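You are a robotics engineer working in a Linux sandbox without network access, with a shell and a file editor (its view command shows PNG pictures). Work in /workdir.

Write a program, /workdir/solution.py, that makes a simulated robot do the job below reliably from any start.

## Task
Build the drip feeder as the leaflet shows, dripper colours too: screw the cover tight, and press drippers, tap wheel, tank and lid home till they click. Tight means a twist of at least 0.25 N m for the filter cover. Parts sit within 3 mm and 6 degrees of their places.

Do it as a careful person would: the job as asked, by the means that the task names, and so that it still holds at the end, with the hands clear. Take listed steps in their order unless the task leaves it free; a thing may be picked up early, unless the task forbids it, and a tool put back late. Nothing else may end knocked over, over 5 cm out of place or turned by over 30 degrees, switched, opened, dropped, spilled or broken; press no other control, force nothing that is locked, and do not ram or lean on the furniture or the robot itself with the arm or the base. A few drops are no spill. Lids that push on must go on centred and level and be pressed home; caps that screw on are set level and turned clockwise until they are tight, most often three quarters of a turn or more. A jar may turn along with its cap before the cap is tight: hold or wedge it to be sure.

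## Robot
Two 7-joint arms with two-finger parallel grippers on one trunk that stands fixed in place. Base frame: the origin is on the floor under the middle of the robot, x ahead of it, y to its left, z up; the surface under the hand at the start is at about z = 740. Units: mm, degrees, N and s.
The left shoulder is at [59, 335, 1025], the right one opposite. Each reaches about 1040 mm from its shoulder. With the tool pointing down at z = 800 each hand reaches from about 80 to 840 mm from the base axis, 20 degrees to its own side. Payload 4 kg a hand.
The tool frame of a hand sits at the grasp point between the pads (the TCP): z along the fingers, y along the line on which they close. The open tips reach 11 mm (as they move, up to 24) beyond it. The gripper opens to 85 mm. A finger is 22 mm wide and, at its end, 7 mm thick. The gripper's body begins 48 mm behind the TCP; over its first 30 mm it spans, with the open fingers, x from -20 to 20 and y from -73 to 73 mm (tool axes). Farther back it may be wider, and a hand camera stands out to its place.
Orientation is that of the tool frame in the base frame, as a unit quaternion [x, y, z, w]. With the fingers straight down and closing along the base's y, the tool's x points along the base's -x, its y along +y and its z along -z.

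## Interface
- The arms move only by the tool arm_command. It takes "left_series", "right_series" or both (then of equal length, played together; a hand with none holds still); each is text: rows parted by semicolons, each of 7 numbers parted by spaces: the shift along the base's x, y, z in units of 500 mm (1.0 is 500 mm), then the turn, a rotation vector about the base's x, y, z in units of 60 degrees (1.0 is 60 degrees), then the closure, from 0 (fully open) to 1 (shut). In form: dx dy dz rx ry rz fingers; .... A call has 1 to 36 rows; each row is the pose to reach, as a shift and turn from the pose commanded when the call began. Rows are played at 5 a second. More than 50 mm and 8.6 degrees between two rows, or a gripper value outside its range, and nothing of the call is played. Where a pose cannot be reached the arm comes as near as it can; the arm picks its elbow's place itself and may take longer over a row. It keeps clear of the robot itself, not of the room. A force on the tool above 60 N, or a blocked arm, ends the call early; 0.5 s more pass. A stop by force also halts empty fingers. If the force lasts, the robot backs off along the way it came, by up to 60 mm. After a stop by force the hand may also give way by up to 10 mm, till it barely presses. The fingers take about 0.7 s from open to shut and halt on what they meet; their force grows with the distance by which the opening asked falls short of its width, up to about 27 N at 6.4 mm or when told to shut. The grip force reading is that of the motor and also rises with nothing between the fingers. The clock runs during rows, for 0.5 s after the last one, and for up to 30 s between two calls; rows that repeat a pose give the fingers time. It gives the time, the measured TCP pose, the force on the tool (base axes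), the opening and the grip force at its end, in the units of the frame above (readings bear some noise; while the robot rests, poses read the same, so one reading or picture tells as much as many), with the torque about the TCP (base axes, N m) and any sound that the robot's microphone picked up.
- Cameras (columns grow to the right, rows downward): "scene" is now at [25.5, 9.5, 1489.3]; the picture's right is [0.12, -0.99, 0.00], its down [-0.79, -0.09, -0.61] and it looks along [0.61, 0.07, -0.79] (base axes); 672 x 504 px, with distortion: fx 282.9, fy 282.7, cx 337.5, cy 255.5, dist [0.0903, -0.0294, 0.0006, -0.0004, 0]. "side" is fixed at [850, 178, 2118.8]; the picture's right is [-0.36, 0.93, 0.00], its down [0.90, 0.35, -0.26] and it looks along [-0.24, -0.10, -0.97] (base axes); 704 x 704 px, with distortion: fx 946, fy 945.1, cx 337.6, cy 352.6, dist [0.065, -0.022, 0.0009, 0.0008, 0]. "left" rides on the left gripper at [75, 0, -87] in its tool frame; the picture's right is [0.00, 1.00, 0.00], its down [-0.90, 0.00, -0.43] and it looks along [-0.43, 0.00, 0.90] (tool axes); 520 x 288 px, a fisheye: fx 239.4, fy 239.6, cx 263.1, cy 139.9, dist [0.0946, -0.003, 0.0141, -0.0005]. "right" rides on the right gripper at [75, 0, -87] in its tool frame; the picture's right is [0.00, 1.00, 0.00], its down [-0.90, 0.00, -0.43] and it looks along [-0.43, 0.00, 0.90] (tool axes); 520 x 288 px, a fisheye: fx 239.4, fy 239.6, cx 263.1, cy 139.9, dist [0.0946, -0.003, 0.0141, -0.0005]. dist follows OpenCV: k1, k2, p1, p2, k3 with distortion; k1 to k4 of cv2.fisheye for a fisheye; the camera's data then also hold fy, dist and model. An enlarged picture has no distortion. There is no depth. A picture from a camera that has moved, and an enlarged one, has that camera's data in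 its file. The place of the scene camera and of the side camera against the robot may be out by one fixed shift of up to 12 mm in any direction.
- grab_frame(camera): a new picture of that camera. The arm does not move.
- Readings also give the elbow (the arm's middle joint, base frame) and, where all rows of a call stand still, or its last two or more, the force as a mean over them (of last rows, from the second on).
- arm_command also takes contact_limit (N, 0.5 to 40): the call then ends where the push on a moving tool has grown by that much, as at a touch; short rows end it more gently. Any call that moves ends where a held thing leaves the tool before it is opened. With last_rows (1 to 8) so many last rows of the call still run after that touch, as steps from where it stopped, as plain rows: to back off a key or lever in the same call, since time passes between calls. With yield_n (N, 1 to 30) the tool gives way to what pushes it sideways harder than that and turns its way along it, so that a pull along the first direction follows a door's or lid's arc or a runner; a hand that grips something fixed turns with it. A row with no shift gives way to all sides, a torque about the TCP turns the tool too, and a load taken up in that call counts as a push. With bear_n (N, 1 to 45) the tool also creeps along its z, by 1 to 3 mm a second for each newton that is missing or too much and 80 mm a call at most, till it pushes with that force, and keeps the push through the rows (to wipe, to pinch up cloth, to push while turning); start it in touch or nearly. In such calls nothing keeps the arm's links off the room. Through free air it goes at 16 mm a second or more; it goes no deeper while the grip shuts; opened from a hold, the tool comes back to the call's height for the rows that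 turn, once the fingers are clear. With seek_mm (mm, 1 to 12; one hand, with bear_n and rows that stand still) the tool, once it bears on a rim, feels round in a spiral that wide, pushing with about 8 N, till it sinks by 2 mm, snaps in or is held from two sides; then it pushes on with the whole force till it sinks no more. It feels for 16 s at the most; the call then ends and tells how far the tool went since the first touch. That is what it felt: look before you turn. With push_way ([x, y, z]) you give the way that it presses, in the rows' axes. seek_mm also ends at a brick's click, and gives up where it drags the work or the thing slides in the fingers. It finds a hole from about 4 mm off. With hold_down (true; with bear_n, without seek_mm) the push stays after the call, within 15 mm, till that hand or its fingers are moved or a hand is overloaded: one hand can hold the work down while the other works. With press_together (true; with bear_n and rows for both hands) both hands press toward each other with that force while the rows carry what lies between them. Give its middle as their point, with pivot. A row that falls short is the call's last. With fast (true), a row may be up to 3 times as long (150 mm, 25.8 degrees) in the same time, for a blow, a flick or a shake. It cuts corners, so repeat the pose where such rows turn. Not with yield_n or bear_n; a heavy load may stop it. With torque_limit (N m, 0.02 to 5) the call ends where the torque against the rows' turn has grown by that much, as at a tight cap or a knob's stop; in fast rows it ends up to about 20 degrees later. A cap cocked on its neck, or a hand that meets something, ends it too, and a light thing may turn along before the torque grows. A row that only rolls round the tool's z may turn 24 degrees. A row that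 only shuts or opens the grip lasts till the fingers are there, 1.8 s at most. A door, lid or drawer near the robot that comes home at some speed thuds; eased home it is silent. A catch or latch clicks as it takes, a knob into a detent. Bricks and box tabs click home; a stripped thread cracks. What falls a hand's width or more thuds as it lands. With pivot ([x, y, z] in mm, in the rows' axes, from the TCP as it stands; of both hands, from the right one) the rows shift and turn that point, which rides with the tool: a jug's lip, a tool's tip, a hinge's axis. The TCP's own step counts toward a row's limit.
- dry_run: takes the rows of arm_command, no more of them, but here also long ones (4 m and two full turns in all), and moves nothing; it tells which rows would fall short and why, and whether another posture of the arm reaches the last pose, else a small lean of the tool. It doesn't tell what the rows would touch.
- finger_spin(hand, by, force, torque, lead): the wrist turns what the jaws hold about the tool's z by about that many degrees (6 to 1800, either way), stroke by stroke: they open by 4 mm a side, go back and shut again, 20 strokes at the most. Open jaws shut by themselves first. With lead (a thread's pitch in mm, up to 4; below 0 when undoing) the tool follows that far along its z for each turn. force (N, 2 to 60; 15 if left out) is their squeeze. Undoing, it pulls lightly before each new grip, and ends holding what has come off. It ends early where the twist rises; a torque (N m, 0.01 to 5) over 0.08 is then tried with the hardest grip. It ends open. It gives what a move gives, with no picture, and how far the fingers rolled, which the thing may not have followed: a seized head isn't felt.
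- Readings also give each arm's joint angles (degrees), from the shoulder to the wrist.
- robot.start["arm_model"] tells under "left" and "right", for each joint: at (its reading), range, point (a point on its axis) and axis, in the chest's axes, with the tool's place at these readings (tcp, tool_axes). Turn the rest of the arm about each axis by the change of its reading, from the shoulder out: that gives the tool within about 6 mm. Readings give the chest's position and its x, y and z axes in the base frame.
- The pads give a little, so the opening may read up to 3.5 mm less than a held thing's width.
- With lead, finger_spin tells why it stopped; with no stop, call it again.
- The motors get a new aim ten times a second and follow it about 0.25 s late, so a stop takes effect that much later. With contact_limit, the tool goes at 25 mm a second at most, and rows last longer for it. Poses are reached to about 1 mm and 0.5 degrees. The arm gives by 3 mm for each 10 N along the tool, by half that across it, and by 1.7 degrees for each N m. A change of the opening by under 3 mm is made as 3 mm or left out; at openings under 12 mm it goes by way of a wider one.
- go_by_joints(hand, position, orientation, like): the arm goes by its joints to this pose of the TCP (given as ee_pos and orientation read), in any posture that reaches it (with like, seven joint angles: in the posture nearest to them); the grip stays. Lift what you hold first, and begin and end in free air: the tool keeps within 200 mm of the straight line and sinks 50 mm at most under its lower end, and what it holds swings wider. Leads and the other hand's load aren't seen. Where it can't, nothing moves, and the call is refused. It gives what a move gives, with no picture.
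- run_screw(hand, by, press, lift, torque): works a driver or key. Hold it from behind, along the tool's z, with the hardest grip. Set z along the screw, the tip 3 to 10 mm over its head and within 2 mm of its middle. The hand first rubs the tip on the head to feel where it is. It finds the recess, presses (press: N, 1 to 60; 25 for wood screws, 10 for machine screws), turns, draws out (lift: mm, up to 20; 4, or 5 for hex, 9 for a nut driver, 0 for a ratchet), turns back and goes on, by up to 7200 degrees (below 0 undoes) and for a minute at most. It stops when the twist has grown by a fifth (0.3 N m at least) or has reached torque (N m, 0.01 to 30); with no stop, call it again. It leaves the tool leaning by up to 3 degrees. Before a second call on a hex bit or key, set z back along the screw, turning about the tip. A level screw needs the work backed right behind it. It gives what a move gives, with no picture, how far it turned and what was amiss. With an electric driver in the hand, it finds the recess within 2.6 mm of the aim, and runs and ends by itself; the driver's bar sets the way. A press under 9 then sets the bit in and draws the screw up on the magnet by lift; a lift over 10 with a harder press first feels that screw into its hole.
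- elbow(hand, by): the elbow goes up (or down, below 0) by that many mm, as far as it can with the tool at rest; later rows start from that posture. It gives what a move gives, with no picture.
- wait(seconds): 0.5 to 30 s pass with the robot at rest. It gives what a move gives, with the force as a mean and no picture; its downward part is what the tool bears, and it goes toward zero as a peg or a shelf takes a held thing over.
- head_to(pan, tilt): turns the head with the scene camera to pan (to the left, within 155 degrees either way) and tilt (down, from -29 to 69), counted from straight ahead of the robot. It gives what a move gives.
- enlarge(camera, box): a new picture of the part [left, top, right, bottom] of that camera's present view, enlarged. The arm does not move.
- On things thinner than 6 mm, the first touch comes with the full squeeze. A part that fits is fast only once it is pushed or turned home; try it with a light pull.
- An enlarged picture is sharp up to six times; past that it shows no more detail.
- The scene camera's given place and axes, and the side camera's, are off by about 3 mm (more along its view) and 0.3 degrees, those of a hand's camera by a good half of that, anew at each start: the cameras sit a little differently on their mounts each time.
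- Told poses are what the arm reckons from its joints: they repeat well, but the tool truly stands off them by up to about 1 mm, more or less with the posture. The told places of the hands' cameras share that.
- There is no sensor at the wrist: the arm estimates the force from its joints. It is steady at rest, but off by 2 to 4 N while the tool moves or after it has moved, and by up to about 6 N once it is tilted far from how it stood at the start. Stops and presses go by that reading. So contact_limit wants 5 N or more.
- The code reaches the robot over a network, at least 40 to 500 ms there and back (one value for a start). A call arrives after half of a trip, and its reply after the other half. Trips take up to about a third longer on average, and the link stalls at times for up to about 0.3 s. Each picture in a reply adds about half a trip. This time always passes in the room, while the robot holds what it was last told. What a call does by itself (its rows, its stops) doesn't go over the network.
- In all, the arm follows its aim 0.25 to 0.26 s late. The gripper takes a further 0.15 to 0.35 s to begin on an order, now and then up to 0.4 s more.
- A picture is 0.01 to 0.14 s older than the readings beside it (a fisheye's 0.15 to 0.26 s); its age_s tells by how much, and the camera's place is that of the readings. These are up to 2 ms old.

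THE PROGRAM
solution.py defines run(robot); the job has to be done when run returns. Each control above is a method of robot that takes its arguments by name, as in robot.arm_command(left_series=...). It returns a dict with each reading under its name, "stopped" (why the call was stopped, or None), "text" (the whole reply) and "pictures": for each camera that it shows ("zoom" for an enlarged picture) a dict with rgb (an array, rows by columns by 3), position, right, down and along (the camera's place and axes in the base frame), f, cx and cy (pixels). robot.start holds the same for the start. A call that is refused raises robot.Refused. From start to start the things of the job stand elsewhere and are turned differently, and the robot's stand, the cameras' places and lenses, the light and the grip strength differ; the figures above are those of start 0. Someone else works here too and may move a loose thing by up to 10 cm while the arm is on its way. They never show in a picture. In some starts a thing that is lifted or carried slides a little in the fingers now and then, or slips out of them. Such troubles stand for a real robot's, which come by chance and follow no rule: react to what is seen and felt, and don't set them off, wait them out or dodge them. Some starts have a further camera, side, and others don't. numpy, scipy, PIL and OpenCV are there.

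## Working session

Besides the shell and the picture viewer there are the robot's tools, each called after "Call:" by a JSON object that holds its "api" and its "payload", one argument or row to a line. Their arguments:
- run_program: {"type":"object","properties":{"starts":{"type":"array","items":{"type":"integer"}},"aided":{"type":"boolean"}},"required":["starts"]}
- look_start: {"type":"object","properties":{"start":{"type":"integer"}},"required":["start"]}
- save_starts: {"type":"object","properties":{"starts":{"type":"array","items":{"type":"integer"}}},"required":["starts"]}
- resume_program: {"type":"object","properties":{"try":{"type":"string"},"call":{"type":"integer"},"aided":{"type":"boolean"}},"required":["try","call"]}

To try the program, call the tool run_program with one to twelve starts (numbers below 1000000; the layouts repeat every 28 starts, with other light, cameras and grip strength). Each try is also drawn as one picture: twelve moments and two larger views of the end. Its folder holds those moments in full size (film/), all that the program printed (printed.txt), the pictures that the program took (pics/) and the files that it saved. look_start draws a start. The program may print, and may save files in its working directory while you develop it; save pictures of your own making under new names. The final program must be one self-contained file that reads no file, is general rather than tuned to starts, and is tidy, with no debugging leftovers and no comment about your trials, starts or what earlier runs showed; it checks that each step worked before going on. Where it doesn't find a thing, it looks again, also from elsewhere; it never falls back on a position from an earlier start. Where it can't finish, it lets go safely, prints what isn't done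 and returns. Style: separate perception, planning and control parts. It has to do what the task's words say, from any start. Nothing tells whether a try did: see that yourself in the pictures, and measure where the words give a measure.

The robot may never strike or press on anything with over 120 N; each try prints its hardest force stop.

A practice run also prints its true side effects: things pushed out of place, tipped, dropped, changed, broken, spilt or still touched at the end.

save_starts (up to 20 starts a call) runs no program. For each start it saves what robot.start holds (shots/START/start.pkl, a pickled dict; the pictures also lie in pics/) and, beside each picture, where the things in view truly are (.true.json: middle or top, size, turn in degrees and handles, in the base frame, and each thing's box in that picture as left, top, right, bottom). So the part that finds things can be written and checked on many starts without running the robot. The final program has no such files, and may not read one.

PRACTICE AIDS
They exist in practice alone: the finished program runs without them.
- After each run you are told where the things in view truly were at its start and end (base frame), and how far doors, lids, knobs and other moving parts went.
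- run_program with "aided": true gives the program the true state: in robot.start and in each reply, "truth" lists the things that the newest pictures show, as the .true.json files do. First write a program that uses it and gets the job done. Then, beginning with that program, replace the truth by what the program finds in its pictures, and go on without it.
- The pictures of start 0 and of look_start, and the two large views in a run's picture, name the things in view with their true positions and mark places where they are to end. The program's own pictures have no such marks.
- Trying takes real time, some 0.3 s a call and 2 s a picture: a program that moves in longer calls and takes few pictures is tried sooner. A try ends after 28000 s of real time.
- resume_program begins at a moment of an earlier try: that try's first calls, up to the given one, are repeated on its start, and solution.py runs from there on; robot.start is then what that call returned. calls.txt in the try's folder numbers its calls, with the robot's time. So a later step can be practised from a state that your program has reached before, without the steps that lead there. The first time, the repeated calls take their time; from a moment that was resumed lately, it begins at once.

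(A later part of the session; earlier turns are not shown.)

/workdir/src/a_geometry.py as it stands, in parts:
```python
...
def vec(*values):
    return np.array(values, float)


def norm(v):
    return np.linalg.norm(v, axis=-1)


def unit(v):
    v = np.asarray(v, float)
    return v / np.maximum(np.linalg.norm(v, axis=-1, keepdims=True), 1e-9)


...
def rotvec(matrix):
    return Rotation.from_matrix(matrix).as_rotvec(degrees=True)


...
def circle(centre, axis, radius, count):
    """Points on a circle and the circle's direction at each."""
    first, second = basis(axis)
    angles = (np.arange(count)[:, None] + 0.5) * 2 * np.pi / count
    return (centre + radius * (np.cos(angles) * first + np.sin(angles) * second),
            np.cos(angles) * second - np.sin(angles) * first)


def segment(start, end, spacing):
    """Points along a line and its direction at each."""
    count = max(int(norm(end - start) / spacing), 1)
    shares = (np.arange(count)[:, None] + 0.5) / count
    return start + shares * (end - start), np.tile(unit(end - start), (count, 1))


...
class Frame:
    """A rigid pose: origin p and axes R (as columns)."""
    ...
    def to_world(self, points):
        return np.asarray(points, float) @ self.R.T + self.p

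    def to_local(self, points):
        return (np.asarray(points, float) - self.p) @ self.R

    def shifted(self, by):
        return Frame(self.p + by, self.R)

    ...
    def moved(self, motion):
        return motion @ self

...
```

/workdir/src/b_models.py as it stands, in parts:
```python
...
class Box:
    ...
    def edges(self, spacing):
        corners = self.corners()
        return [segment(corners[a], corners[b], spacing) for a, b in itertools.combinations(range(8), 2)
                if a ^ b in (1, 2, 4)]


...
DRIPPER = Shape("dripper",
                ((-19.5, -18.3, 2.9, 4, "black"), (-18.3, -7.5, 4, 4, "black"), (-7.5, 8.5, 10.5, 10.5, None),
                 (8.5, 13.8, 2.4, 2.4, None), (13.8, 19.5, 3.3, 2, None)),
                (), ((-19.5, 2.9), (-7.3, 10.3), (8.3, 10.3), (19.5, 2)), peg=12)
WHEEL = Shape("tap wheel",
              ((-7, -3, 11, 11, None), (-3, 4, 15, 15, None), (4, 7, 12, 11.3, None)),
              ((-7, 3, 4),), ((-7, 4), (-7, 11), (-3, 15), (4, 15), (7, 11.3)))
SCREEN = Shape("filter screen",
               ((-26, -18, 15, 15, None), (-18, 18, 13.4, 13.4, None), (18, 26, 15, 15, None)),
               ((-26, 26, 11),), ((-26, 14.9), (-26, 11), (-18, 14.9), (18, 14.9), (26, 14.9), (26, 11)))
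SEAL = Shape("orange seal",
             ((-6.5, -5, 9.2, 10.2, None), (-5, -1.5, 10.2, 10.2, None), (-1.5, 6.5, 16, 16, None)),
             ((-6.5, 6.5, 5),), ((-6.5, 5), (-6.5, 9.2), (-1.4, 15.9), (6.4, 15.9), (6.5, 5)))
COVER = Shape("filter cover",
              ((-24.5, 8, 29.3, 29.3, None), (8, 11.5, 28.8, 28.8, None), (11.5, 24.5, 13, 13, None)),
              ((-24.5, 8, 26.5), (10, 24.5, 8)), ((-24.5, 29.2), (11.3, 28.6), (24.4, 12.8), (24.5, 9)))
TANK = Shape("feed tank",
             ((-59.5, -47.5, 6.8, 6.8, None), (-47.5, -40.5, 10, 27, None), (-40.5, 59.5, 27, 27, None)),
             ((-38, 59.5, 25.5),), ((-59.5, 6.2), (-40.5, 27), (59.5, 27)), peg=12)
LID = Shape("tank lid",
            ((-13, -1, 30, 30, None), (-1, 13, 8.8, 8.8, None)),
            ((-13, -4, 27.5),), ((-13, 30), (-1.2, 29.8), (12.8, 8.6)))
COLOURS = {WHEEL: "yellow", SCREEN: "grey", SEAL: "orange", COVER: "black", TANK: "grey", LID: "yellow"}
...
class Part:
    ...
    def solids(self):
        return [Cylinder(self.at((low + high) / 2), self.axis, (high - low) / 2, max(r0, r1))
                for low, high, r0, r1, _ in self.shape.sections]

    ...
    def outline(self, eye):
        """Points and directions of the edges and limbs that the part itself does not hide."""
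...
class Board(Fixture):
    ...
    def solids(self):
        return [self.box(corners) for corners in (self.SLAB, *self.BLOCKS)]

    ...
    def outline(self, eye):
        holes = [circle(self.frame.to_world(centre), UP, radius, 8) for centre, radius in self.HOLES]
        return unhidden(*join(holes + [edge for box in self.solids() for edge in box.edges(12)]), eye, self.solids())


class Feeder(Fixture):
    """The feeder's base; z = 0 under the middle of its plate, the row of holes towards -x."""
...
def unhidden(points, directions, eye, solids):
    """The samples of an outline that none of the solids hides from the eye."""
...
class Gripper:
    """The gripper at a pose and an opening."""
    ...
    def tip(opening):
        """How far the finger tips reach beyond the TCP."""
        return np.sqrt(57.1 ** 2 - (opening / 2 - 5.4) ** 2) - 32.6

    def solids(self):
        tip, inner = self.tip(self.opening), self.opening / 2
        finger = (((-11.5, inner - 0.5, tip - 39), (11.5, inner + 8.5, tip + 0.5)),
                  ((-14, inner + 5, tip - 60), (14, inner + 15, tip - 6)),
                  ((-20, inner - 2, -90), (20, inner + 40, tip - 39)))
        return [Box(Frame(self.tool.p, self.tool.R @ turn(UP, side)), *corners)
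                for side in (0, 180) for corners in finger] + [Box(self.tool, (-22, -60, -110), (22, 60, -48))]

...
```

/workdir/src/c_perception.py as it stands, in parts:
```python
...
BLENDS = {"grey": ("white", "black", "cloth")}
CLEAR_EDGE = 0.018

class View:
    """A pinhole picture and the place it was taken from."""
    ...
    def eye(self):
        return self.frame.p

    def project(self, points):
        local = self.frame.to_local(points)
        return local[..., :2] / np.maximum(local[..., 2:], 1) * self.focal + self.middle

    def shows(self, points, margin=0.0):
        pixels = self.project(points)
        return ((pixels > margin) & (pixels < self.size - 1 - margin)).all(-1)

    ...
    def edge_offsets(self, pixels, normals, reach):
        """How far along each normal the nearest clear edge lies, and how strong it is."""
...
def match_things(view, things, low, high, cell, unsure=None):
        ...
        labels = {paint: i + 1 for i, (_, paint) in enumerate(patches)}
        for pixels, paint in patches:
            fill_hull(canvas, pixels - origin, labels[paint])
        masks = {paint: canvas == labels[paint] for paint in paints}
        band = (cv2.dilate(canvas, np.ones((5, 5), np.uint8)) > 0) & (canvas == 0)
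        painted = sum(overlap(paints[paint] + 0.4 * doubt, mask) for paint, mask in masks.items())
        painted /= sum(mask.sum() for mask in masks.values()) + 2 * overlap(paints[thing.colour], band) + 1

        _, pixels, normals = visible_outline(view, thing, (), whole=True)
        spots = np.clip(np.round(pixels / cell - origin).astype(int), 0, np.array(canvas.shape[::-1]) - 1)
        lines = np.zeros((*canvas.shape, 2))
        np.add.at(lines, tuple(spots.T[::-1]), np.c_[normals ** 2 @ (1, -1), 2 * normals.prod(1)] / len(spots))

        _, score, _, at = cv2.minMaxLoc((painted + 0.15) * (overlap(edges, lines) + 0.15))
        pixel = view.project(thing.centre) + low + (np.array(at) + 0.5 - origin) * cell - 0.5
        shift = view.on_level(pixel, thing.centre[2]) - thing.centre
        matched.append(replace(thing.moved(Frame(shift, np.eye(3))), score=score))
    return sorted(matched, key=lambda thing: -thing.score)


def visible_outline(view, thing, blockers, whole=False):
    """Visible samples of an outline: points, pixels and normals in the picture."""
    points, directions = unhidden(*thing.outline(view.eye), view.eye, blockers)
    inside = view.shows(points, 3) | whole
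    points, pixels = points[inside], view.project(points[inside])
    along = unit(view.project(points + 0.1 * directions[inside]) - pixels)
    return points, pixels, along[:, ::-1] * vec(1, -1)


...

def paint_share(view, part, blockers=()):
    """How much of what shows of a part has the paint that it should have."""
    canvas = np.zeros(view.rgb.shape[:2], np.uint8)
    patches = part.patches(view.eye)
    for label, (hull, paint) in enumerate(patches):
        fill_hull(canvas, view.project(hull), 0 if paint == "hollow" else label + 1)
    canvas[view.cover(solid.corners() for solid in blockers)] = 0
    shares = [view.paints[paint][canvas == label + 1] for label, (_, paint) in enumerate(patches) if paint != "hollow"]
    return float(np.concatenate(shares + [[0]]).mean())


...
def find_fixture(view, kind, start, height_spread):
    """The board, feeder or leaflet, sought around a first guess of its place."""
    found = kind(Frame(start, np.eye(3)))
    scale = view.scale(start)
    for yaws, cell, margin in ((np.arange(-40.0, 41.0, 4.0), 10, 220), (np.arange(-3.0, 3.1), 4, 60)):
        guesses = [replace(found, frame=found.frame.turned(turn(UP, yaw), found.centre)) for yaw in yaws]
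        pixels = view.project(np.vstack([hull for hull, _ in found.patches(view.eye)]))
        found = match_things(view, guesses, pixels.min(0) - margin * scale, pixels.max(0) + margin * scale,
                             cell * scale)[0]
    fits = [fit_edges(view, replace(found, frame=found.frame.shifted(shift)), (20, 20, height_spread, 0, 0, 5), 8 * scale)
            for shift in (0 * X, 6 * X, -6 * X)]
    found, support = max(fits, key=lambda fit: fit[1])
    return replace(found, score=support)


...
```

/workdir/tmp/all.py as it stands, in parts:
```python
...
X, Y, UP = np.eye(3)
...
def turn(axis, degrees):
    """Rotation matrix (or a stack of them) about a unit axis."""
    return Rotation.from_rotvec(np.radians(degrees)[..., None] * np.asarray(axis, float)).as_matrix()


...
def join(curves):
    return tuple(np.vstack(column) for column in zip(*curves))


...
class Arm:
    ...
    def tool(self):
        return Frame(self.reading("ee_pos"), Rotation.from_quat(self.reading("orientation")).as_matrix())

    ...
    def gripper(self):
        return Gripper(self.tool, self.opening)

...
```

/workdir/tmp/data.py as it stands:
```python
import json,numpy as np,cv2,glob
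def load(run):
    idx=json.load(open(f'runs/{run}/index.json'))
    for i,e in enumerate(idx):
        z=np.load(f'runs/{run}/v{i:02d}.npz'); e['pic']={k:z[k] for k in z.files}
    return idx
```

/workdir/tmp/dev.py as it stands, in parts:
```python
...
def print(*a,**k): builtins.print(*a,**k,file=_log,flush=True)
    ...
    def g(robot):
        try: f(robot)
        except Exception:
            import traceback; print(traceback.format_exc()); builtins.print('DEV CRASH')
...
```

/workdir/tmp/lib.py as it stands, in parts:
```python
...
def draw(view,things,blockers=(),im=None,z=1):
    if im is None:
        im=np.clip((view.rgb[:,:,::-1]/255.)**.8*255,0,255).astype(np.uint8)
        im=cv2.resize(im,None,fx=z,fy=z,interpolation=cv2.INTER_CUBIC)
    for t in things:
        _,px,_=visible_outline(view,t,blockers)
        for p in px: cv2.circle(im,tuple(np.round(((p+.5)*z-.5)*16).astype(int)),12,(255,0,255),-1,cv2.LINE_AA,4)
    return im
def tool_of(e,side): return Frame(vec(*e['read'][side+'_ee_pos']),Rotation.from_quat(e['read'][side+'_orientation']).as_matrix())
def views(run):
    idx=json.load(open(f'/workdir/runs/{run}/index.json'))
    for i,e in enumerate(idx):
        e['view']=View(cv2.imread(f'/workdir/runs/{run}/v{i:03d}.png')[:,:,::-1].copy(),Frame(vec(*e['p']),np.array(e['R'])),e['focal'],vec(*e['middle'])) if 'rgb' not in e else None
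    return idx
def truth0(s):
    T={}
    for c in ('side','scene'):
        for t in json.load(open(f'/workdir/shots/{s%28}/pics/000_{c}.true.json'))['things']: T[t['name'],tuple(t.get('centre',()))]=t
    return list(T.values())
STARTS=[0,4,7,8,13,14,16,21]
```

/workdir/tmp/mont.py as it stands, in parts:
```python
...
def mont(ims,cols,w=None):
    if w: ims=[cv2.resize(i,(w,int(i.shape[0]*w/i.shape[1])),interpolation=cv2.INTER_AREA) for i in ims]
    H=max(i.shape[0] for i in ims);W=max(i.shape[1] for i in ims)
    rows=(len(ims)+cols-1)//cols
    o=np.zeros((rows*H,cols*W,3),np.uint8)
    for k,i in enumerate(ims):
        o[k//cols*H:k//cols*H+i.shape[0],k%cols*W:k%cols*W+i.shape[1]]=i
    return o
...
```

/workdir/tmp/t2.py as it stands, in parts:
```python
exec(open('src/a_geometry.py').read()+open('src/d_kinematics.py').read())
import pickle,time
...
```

View /workdir/tmp/m2.png

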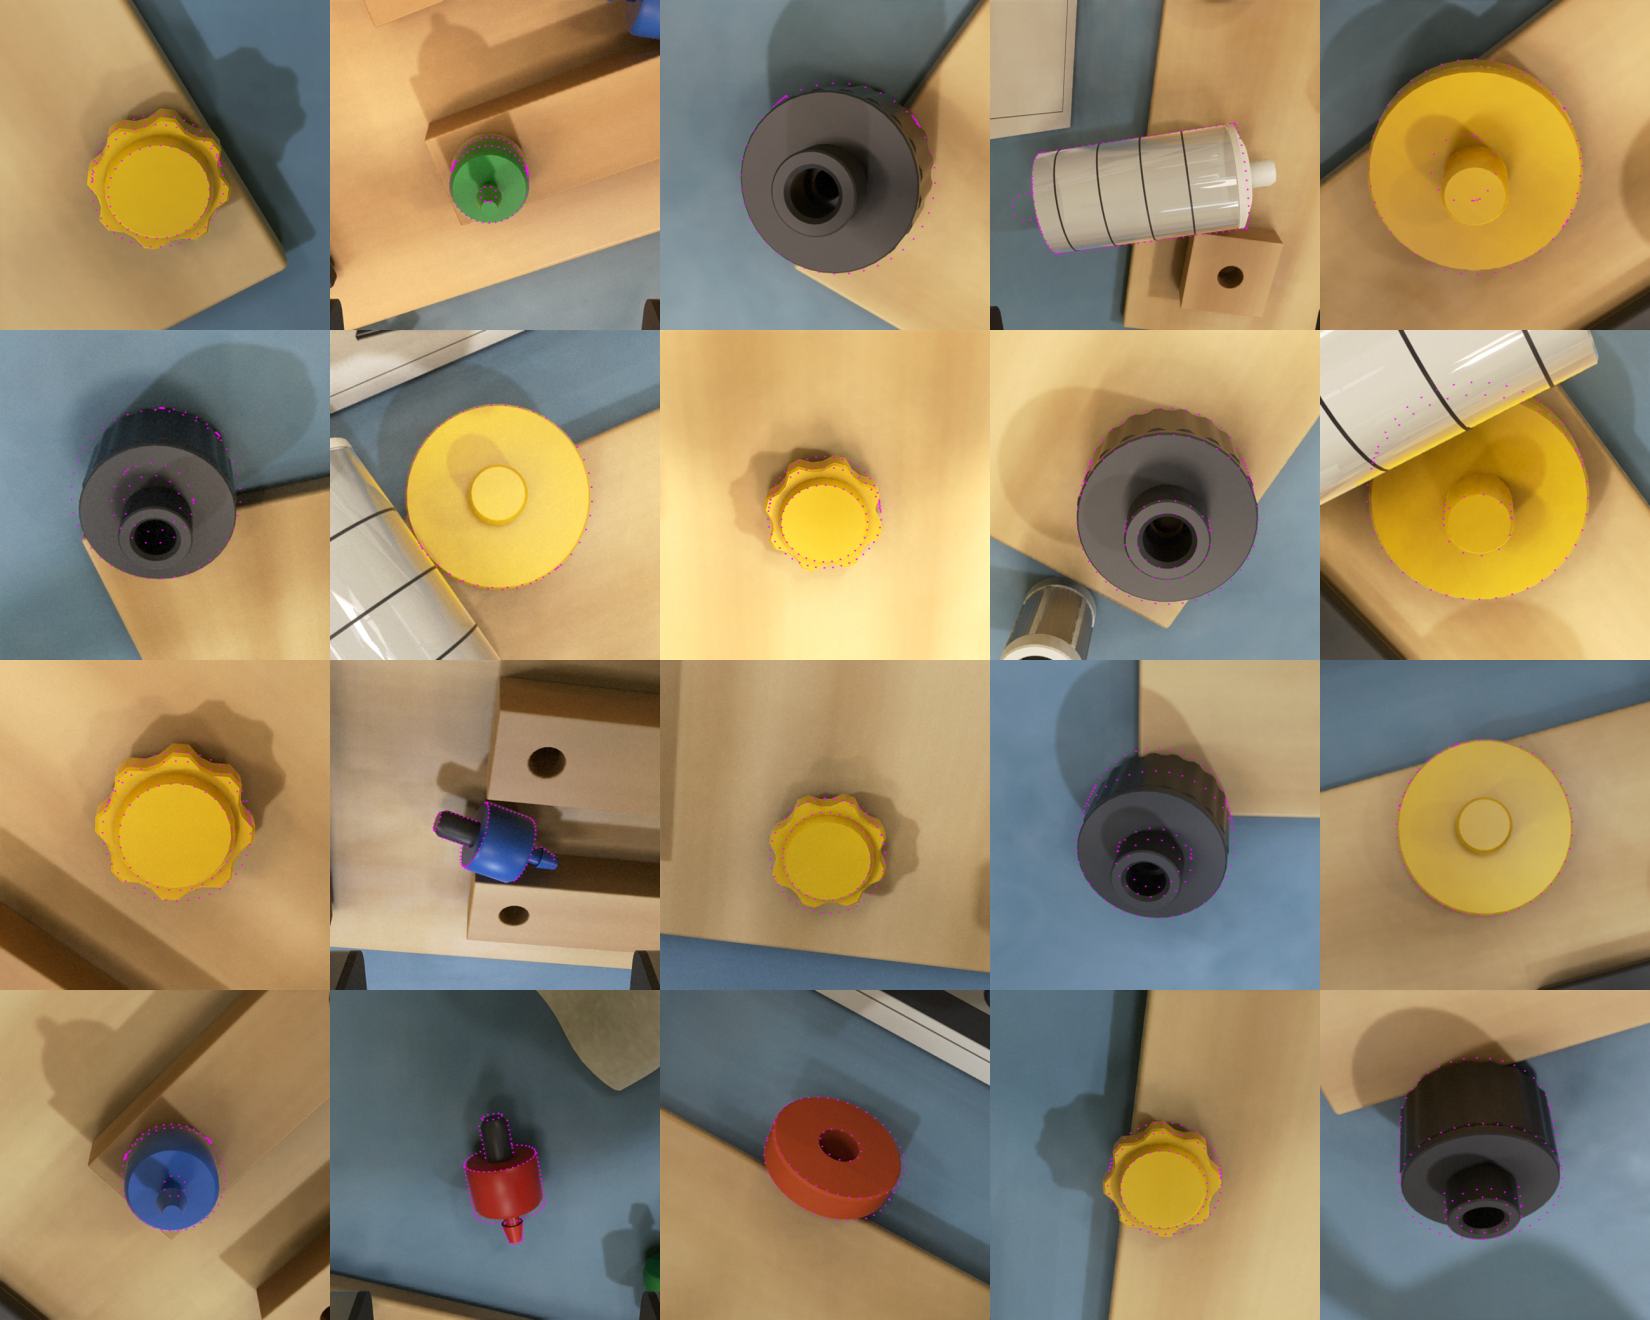

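View /workdir/tmp/m1.png

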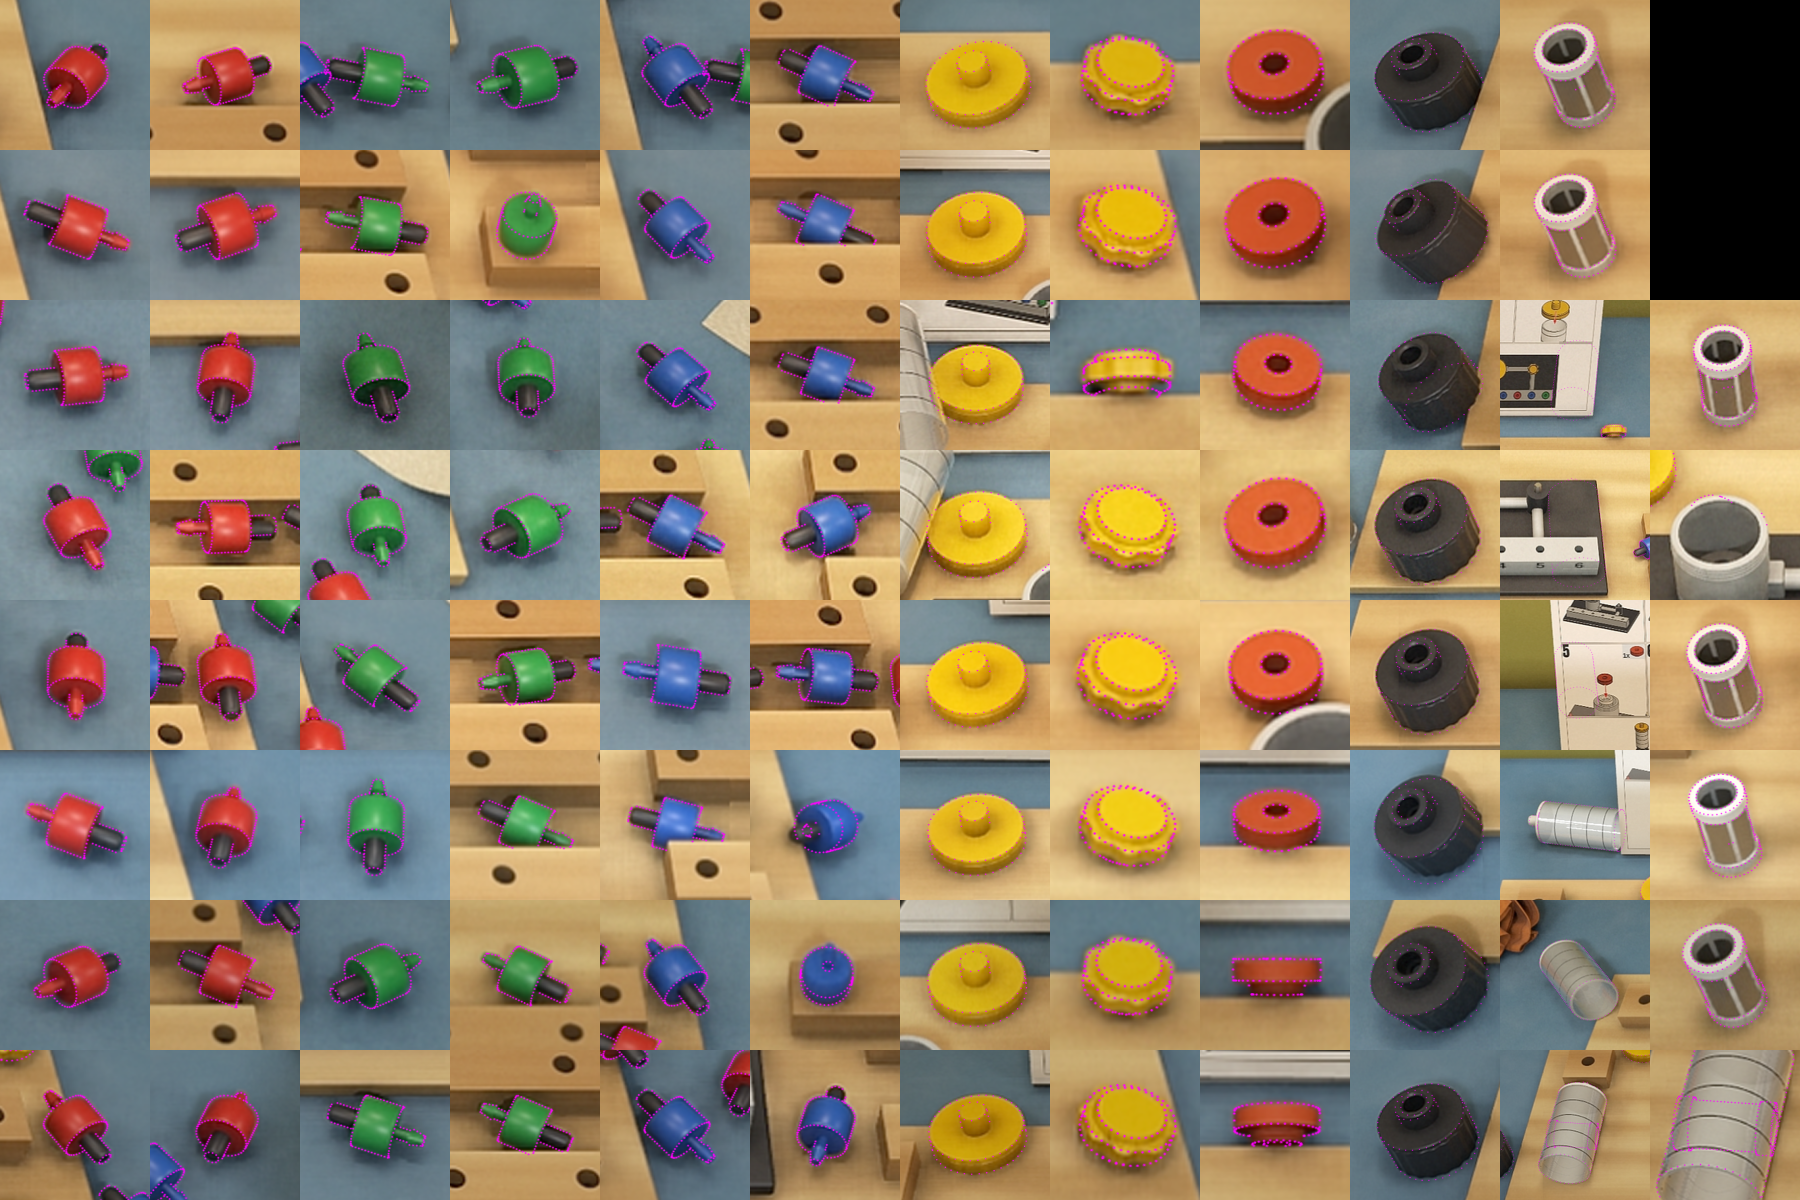

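```bash
cd /workdir && python3 - <<'E'
s=open('src/a_geometry.py').read()
s=s.replace('''"""Points on a circle and the circle's direction at each."""''','''"""Points on a circle and the stretch of it that each stands for."""''')
s=s.replace('''            np.cos(angles) * second - np.sin(angles) * first)''','''            (np.cos(angles) * second - np.sin(angles) * first) * radius * 2 * np.pi / count)''')
s=s.replace('''"""Points along a line and its direction at each."""''','''"""Points along a line and the stretch of it that each stands for."""''')
s=s.replace("np.tile(unit(end - start), (count, 1))","np.tile((end - start) / count, (count, 1))")
open('src/a_geometry.py','w').write(s)
s=open('src/c_perception.py').read()
i=s.index('def visible_outline'); j=s.index('def paint_share')
s=s[:i]+'''def draw_outline(view, points, stretches):
    """Pixels, normals and lengths in the picture of an outline's samples."""
    pixels = view.project(points)
    along = 100 * (view.project(points + stretches / 100) - pixels)
    return pixels, unit(along)[:, ::-1] * vec(1, -1), norm(along)


@dataclass
class Fit:
    """A fitted thing with the lengths (mm) of its visible outline that do and do not lie on edges."""
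    thing: object
    hit: float
    missed: float

    @property
    def support(self):
        return self.hit / (self.hit + self.missed + 1e-9)


def fit_edges(view, thing, spreads, reach, blockers=(), axes=np.eye(3)):
    """Move a thing till its outline lies on the picture's edges.

    `spreads` tell how far it is expected to shift (mm) along and turn (degrees) about the axes,
    `reach` how far from the outline (pixels) edges are sought at first.
    """
    stiffness = 1 / np.square(np.r_[spreads[:3], np.radians(spreads[3:])] + 1e-5)
    total, scale = np.zeros(6), view.scale(thing.centre)
    for turn_number, span in enumerate(np.r_[reach, np.geomspace(reach, max(2, 0.5 * scale), 5)]):
        if turn_number % 4 == 0:
            points, stretches = unhidden(*thing.outline(view.eye), view.eye, blockers)
            points, stretches = points[view.shows(points, 3)], stretches[view.shows(points, 3)]
            if len(points) < 12:
                return Fit(thing, 0.0, 1.0)
        pixels, normals, lengths = draw_outline(view, points, stretches)
        offsets, strength = view.edge_offsets(pixels, normals, span)
        local = view.frame.to_local(points)
        gain = np.c_[normals, -(normals * local[:, :2]).sum(1) / local[:, 2]] * view.focal / local[:, 2:]
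        gain = gain @ view.frame.R.T
        rows = np.c_[gain @ axes, np.cross(points - thing.centre, gain) @ axes]
        clear = np.clip(strength / CLEAR_EDGE - 0.4, 0, 1)
        trust, step = clear * np.minimum(lengths / lengths.mean(), 1), np.zeros(6)
        for tolerance in (span, span / 2, span / 3):
            weights = trust / (1 + ((offsets - rows @ step) / tolerance) ** 2) ** 2 / span
            step = np.linalg.solve((rows.T * weights) @ rows + np.diag(stiffness),
                                   rows.T @ (weights * offsets) - stiffness * total)
        total += step
        spin = Rotation.from_rotvec(axes @ step[3:]).as_matrix()
        motion = Frame(thing.centre + axes @ step[:3] - spin @ thing.centre, spin)
        thing, points, stretches = thing.moved(motion), motion.to_world(points), stretches @ spin.T
    hits = clear * np.exp(-((offsets - rows @ step) / (0.6 * span)) ** 4)
    return Fit(thing, hits @ lengths / scale, (1 - hits) @ lengths / scale)


def find_camera_error(view, gripper):
    """How far (tool axes) a hand's camera truly sits from its told place, by where it sees the pads."""
    fit = fit_edges(view, gripper, (5, 5, 5, 0, 0, 0), 5 * view.scale(gripper.centre))
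    return -gripper.tool.to_local(fit.thing.centre) if fit.support > 0.5 else None


'''+s[j:]
s=s.replace('''        _, pixels, normals = visible_outline(view, thing, (), whole=True)
''','''        pixels, normals, lengths = draw_outline(view, *thing.outline(view.eye))
''').replace("np.c_[normals ** 2 @ (1, -1), 2 * normals.prod(1)] / len(spots))","np.c_[normals ** 2 @ (1, -1), 2 * normals.prod(1)] * lengths[:, None] / lengths.sum())")
s=s.replace('''    found, support = max(fits, key=lambda fit: fit[1])
    return replace(found, score=support)''','''    best = max(fits, key=lambda fit: fit.support)
    return replace(best.thing, score=best.support)''')
s=s.replace("CLEAR_EDGE = 0.018","CLEAR_EDGE = 0.014")
open('src/c_perception.py','w').write(s)
s=open('tmp/lib.py').read()
s=s.replace("_,px,_=visible_outline(view,t,blockers)","px=view.project(unhidden(*t.outline(view.eye),view.eye,blockers)[0])").replace(",12,(255,0,255)",",16,(255,0,255)")
open('tmp/lib.py','w').write(s)
E
cat > tmp/t7.py <<'E'
from lib import *
ims=[];E=[];G=[]
for st in STARTS:
    D=views(f'010_start{st}'); T=truth0(st); tf=[t for t in T if t['name']=='feeder base'][0]
    for side in ('left','right'):
        e=[e for e in D if e['tag']=='fingers '+side][0]; g=Gripper(tool_of(e,side),e['read'][side+'_opening']); v=e['view']
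        fit=fit_edges(v,g,(5,5,5,0,0,0),5*v.scale(g.centre)); c=-g.tool.to_local(fit.thing.centre); E.append(c)
        if len(ims)<3: ims.append(draw(v,[fit.thing])[130:400])
        e=[e for e in D if e['tag']=='base '+side][0]; g=Gripper(tool_of(e,side),e['read'][side+'_opening']); v=e['view']
        f0=Feeder(Frame(vec(*tf['centre'][:2],750),np.eye(3)))
        a=fit_edges(v,f0,(10,10,10,0,0,2),10,g.solids())
        v.frame=v.frame.shifted(g.tool.R@c)
        b=fit_edges(v,f0,(10,10,10,0,0,2),10,g.solids()); G.append((b.thing.centre-f0.centre)@g.tool.R)
        print(st,side,c,round(fit.support,2),'raw',a.thing.centre-f0.centre,'cal',b.thing.centre-f0.centre,rotvec(b.thing.frame.R)[2].round(2),round(b.support,2),np.degrees(np.arctan2(g.tool.R[1,0],g.tool.R[0,0])).round())
        if st==0 and side=='left': ims.append(draw(v,[b.thing],g.solids())[60:330])
print(np.mean(E,0),np.std(E,0),np.mean(G,0),np.std(G,0))
cv2.imwrite('tmp/m1.png',mont(ims,2))
E
python3 tmp/t7.py
```

```text
0 left [-3.32  0.22  1.54] 0.77 raw [-2.73 -2.32  0.23] cal [ 0.06 -0.49 -1.31] 0.06 0.62 -150.0
0 right [ 0.09 -0.32  3.94] 0.78 raw [0.11 0.76 3.98] cal [0.01 0.43 0.05] 0.14 0.67 -180.0
4 left [ 0.47  0.31 -1.14] 0.79 raw [ 0.67 -0.24 -2.79] cal [ 0.1  -0.21 -1.66] 0.06 0.67 -150.0
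4 right [-2.95 -0.88  5.74] 0.8 raw [-2.28 -0.9   4.99] cal [-0.03  1.2  -0.74] 0.2 0.74 -120.0
7 left [ 0.53 -1.42 -0.34] 0.84 raw [ 0.96  1.12 -1.18] cal [ 1.21 -0.38 -0.84] 0.29 0.71 -150.0
7 right [0.37 2.03 1.21] 0.85 raw [ 0.44 -2.23  0.64] cal [ 0.06 -0.2  -0.56] 0.01 0.63 -180.0
8 left [ 0.09 -0.97  0.68] 0.82 raw [ 0.77  1.76 -0.63] cal [ 0.68  0.79 -1.3 ] -0.12 0.68 -180.0
8 right [0.63 0.57 0.29] 0.79 raw [ 1.06 -0.16  0.4 ] cal [0.23 0.02 0.1 ] -0.02 0.75 -150.0
13 left [-2.24 -0.4   3.51] 0.79 raw [-0.03 -2.05  2.01] cal [ 1.42 -0.3  -1.49] 0.06 0.8 -120.0
13 right [-3.29 -0.39  2.39] 0.8 raw [-2.45  0.11  2.24] cal [ 0.88 -0.26 -0.14] 0.05 0.75 -180.0
14 left [ 1.59  1.21 -0.85] 0.81 raw [ 2.47 -0.66 -2.03] cal [ 0.86  0.54 -1.19] 0.08 0.7 -180.0
14 right [2.31 0.27 1.  ] 0.72 raw [4.48 0.02 0.27] cal [ 2.17  0.28 -0.74] 0.11 0.74 -180.0
16 left [ 0.71 -1.88 -0.56] 0.75 raw [-1.08  1.85 -2.2 ] cal [ 0.2   0.3  -1.65] -0.0 0.78 -120.0
16 right [ 3.02 -1.53 -0.68] 0.74 raw [ 3.15  2.94 -2.78] cal [ 1.3   0.09 -2.11] 0.11 0.68 -150.0
21 left [-0.85  0.41  3.26] 0.84 raw [ 1.52 -0.69  3.14] cal [ 1.6   0.25 -0.12] -0.04 0.78 -120.0
21 right [0.02 0.91 0.2 ] 0.8 raw [ 0.87 -1.05 -2.26] cal [ 0.07 -0.6  -2.46] 0.23 0.76 -120.0
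[-0.18 -0.12  1.26] [1.84 1.03 1.94] [-0.57 -0.2   1.01] [0.63 0.62 0.74]
```

View /workdir/tmp/m1.png

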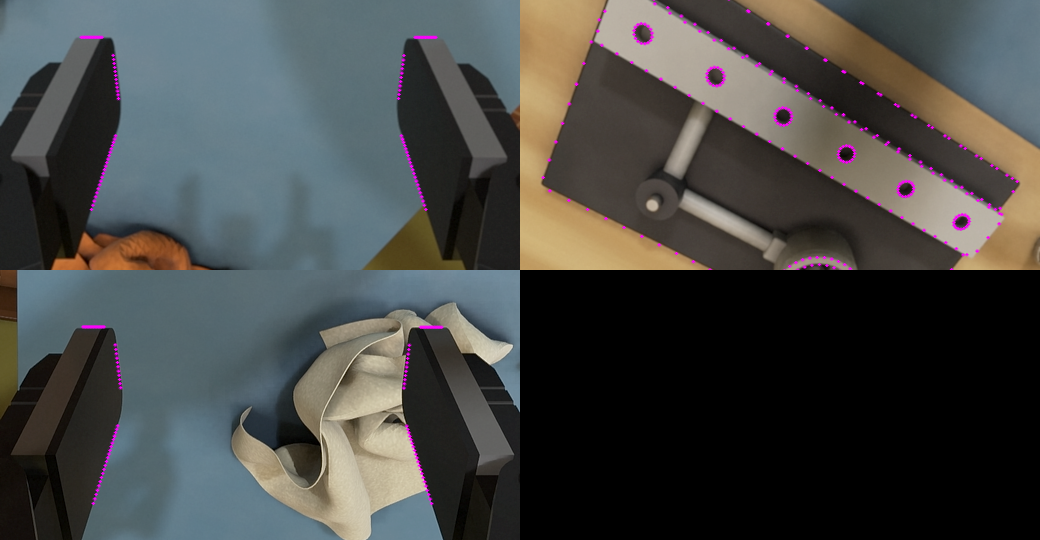

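```bash
cd /workdir && python3 - <<'E'
s=open('src/b_models.py').read()
s=s.replace('''        tip, inner = self.tip(self.opening), self.opening / 2
        lines =''','''        tip, inner = self.tip(self.opening), self.opening / 2 + 0.27
        lines =''')
s=s.replace("((-59.5, 6.2), (-40.5, 27), (59.5, 27)), peg=12","((-59.5, 6.2), (-47.5, 6.8), (-40.5, 27), (59.5, 27)), peg=12")
open('src/b_models.py','w').write(s)
E
cat > tmp/t8.py <<'E'
from lib import *
import collections
data=collections.defaultdict(list)
for st in STARTS:
    D=views(f'010_start{st}'); cal={}
    for e in D:
        side=e['tag'].split()[-1]
        if side not in('left','right'): continue
        g=Gripper(tool_of(e,side),e['read'][side+'_opening']); v=e['view']
        if e['tag'].startswith('fingers'): cal[side]=find_camera_error(v,g); continue
        v.frame=v.frame.shifted(g.tool.R@cal[side])
        if not e['tag'].startswith('near'): continue
        name=' '.join(e['tag'].split()[1:-1])
        shape,colour=(DRIPPER,name.split()[0]) if 'dripper' in name else [(s,c) for s,c in COLOURS.items() if s.name==name][0]
        tt=min([t for t in e['truth'] if t['name']==name],key=lambda t:norm(v.project(vec(*t['centre']))-v.size/2))
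        best=None
        for yaw in (np.arange(0,360,15) if tt['tilt']>3 else [0]):
            p=Part(shape,colour,vec(*tt['centre'])+UP*.2,turn(UP,yaw)@turn(Y,tt['tilt'])@UP)
            f=fit_edges(v,p,(2,2,.6,.5,.5,10),10,g.solids())
            if best is None or f.hit-.5*f.missed>best.hit-.5*best.missed: best=f
        data[shape].append((v,best.thing,g,best.support,st))
import pickle; pickle.dump({k.name:[(v.rgb,v.frame.p,v.frame.R,v.focal,v.middle,p.centre,p.axis,p.colour,g.tool.p,g.tool.R,g.opening,s,st) for v,p,g,s,st in L] for k,L in data.items()},open('tmp/near.pkl','wb'))
E
cat > tmp/t9.py <<'E'
from lib import *
import pickle
P=pickle.load(open('tmp/near.pkl','rb')); ims=[]
for shape in (DRIPPER,WHEEL,SCREEN,SEAL,COVER,TANK,LID):
    L=P[shape.name]; nr=len(shape.rings); ns=len(shape.sections); K=2*nr+ns; H=np.eye(K)/1.0; b=np.zeros(K); cnt=np.zeros(nr+ns); hit=np.zeros(nr+ns); sup=[]
    for rgb,p,R,fo,mi,c,a,col,tp,tR,op,s,st in L:
        v=View(rgb,Frame(p,R),fo,mi); g=Gripper(Frame(tp,tR),op); f=fit_edges(v,Part(shape,col,c,a),(2,2,.5,.5,.5,3),6,g.solids()); part=f.thing; sup.append(round(f.support*100))
        if shape.name in sys.argv[1:] and len(ims)<8: ims.append(draw(v,[part],g.solids())[60:460,60:460])
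        pts,str_=unhidden(*part.outline(v.eye),v.eye,g.solids()); k=v.shows(pts,3); pts,str_=pts[k],str_[k]
        px,n,ln=draw_outline(v,pts,str_); off,sg=v.edge_offsets(px,n,1.3*v.scale(c)); loc=v.frame.to_local(pts)
        gain=np.c_[n,-(n*loc[:,:2]).sum(1)/loc[:,2]]*v.focal/loc[:,2:]@v.frame.R.T
        h=(pts-part.centre)@part.axis; rad=pts-part.centre-h[:,None]*part.axis; r=norm(rad); J=np.zeros((len(pts),K)); w=np.clip(sg/CLEAR_EDGE-.4,0,1)/(1+(off/(.7*v.scale(c)))**2)**2/2
        for i in range(len(pts)):
            j=[j for j,(hh,rr) in enumerate(shape.rings) if abs(hh-h[i])<1e-3 and abs(rr-r[i])<1e-3]
            if j: j=j[0]; J[i,2*j]=gain[i]@part.axis; J[i,2*j+1]=gain[i]@rad[i]/r[i]
            else: j=[j for j,s in enumerate(shape.sections) if s[0]<=h[i]<=s[1]][0]; J[i,2*nr+j]=gain[i]@rad[i]/r[i]; j+=nr
            cnt[j]+=1; hit[j]+=sg[i]>CLEAR_EDGE
        A=np.c_[gain,np.cross(pts-part.centre,gain)]; Hp=(A.T*w)@A+np.diag(1/np.square([3,3,.5,.01,.01,.1])); X_=(A.T*w)@J
        H+=(J.T*w)@J-X_.T@np.linalg.solve(Hp,X_); b+=(J.T*w)@off-X_.T@np.linalg.solve(Hp,(A.T*w)@off)
    d=np.linalg.solve(H,b); print(shape.name,'support',sup[:12])
    print('  rings',[(round(h+d[2*j],2).item(),round(r+d[2*j+1],2).item(),int(cnt[j]),int(100*hit[j]/max(cnt[j],1))) for j,(h,r) in enumerate(shape.rings)]); print('  limbs dr',d[2*nr:],cnt[nr:])
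if ims: cv2.imwrite('tmp/m1.png',mont(ims,4))
E
python3 tmp/t8.py; python3 tmp/t9.py "feed tank"
```

```text
dripper support [79, 80, 78, 76, 54, 53, 77, 62, 75, 58, 85, 86]
  rings [(-19.68, 2.83, 240, 95), (-7.54, 10.13, 744, 97), (7.8, 10.06, 771, 96), (19.42, 2.04, 206, 93)]
  limbs dr [ 0.   -0.03 -0.03 -0.   -0.07] [  0. 410. 768. 170. 248.]
tap wheel support [47, 47, 63, 48, 50, 48, 45, 47]
  rings [(-7.0, 4.0, 0, 0), (-6.79, 11.36, 8, 100), (-3.19, 14.98, 157, 99), (3.69, 15.03, 314, 97), (6.68, 11.27, 240, 100)]
  limbs dr [0.   0.13 0.  ] [ 0. 48.  0.]
filter screen support [71, 39, 73, 67, 78, 77, 74, 90]
  rings [(-26.14, 14.86, 151, 100), (-26.08, 10.97, 41, 75), (-18.06, 14.86, 189, 96), (17.92, 14.97, 159, 100), (25.68, 14.9, 293, 92), (25.81, 10.96, 203, 97)]
  limbs dr [-0.07  0.1  -0.02] [ 64. 202.  64.]
orange seal support [90, 95, 99, 77, 94, 92, 92, 90]
  rings [(-6.81, 5.14, 32, 96), (-6.18, 9.51, 5, 100), (-1.27, 15.9, 132, 98), (6.47, 15.92, 312, 100), (6.59, 4.95, 96, 100)]
  limbs dr [ 0.  0. -0.] [ 0.  0. 50.]
filter cover support [68, 77, 63, 76, 72, 67, 55, 78]
  rings [(-24.44, 29.24, 131, 98), (10.7, 28.65, 307, 98), (24.29, 12.7, 136, 100), (24.69, 8.98, 96, 100)]
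  limbs dr [ 0.07  0.13 -0.03] [128.  16.  48.]
feed tank support [91, 81, 83, 46, 85, 89, 80, 88]
  rings [(-59.4, 5.53, 31, 93), (-47.46, 6.97, 22, 100), (-40.39, 26.99, 167, 87), (59.53, 26.98, 144, 86)]
  limbs dr [ 0.08  0.18 -0.03] [ 46.  80. 464.]
tank lid support [79, 72, 83, 63, 69, 85, 76, 83]
  rings [(-13.32, 29.95, 81, 88), (-0.98, 29.73, 312, 97), (12.8, 8.42, 88, 100)]
  limbs dr [0.04 0.05] [30. 48.]
```

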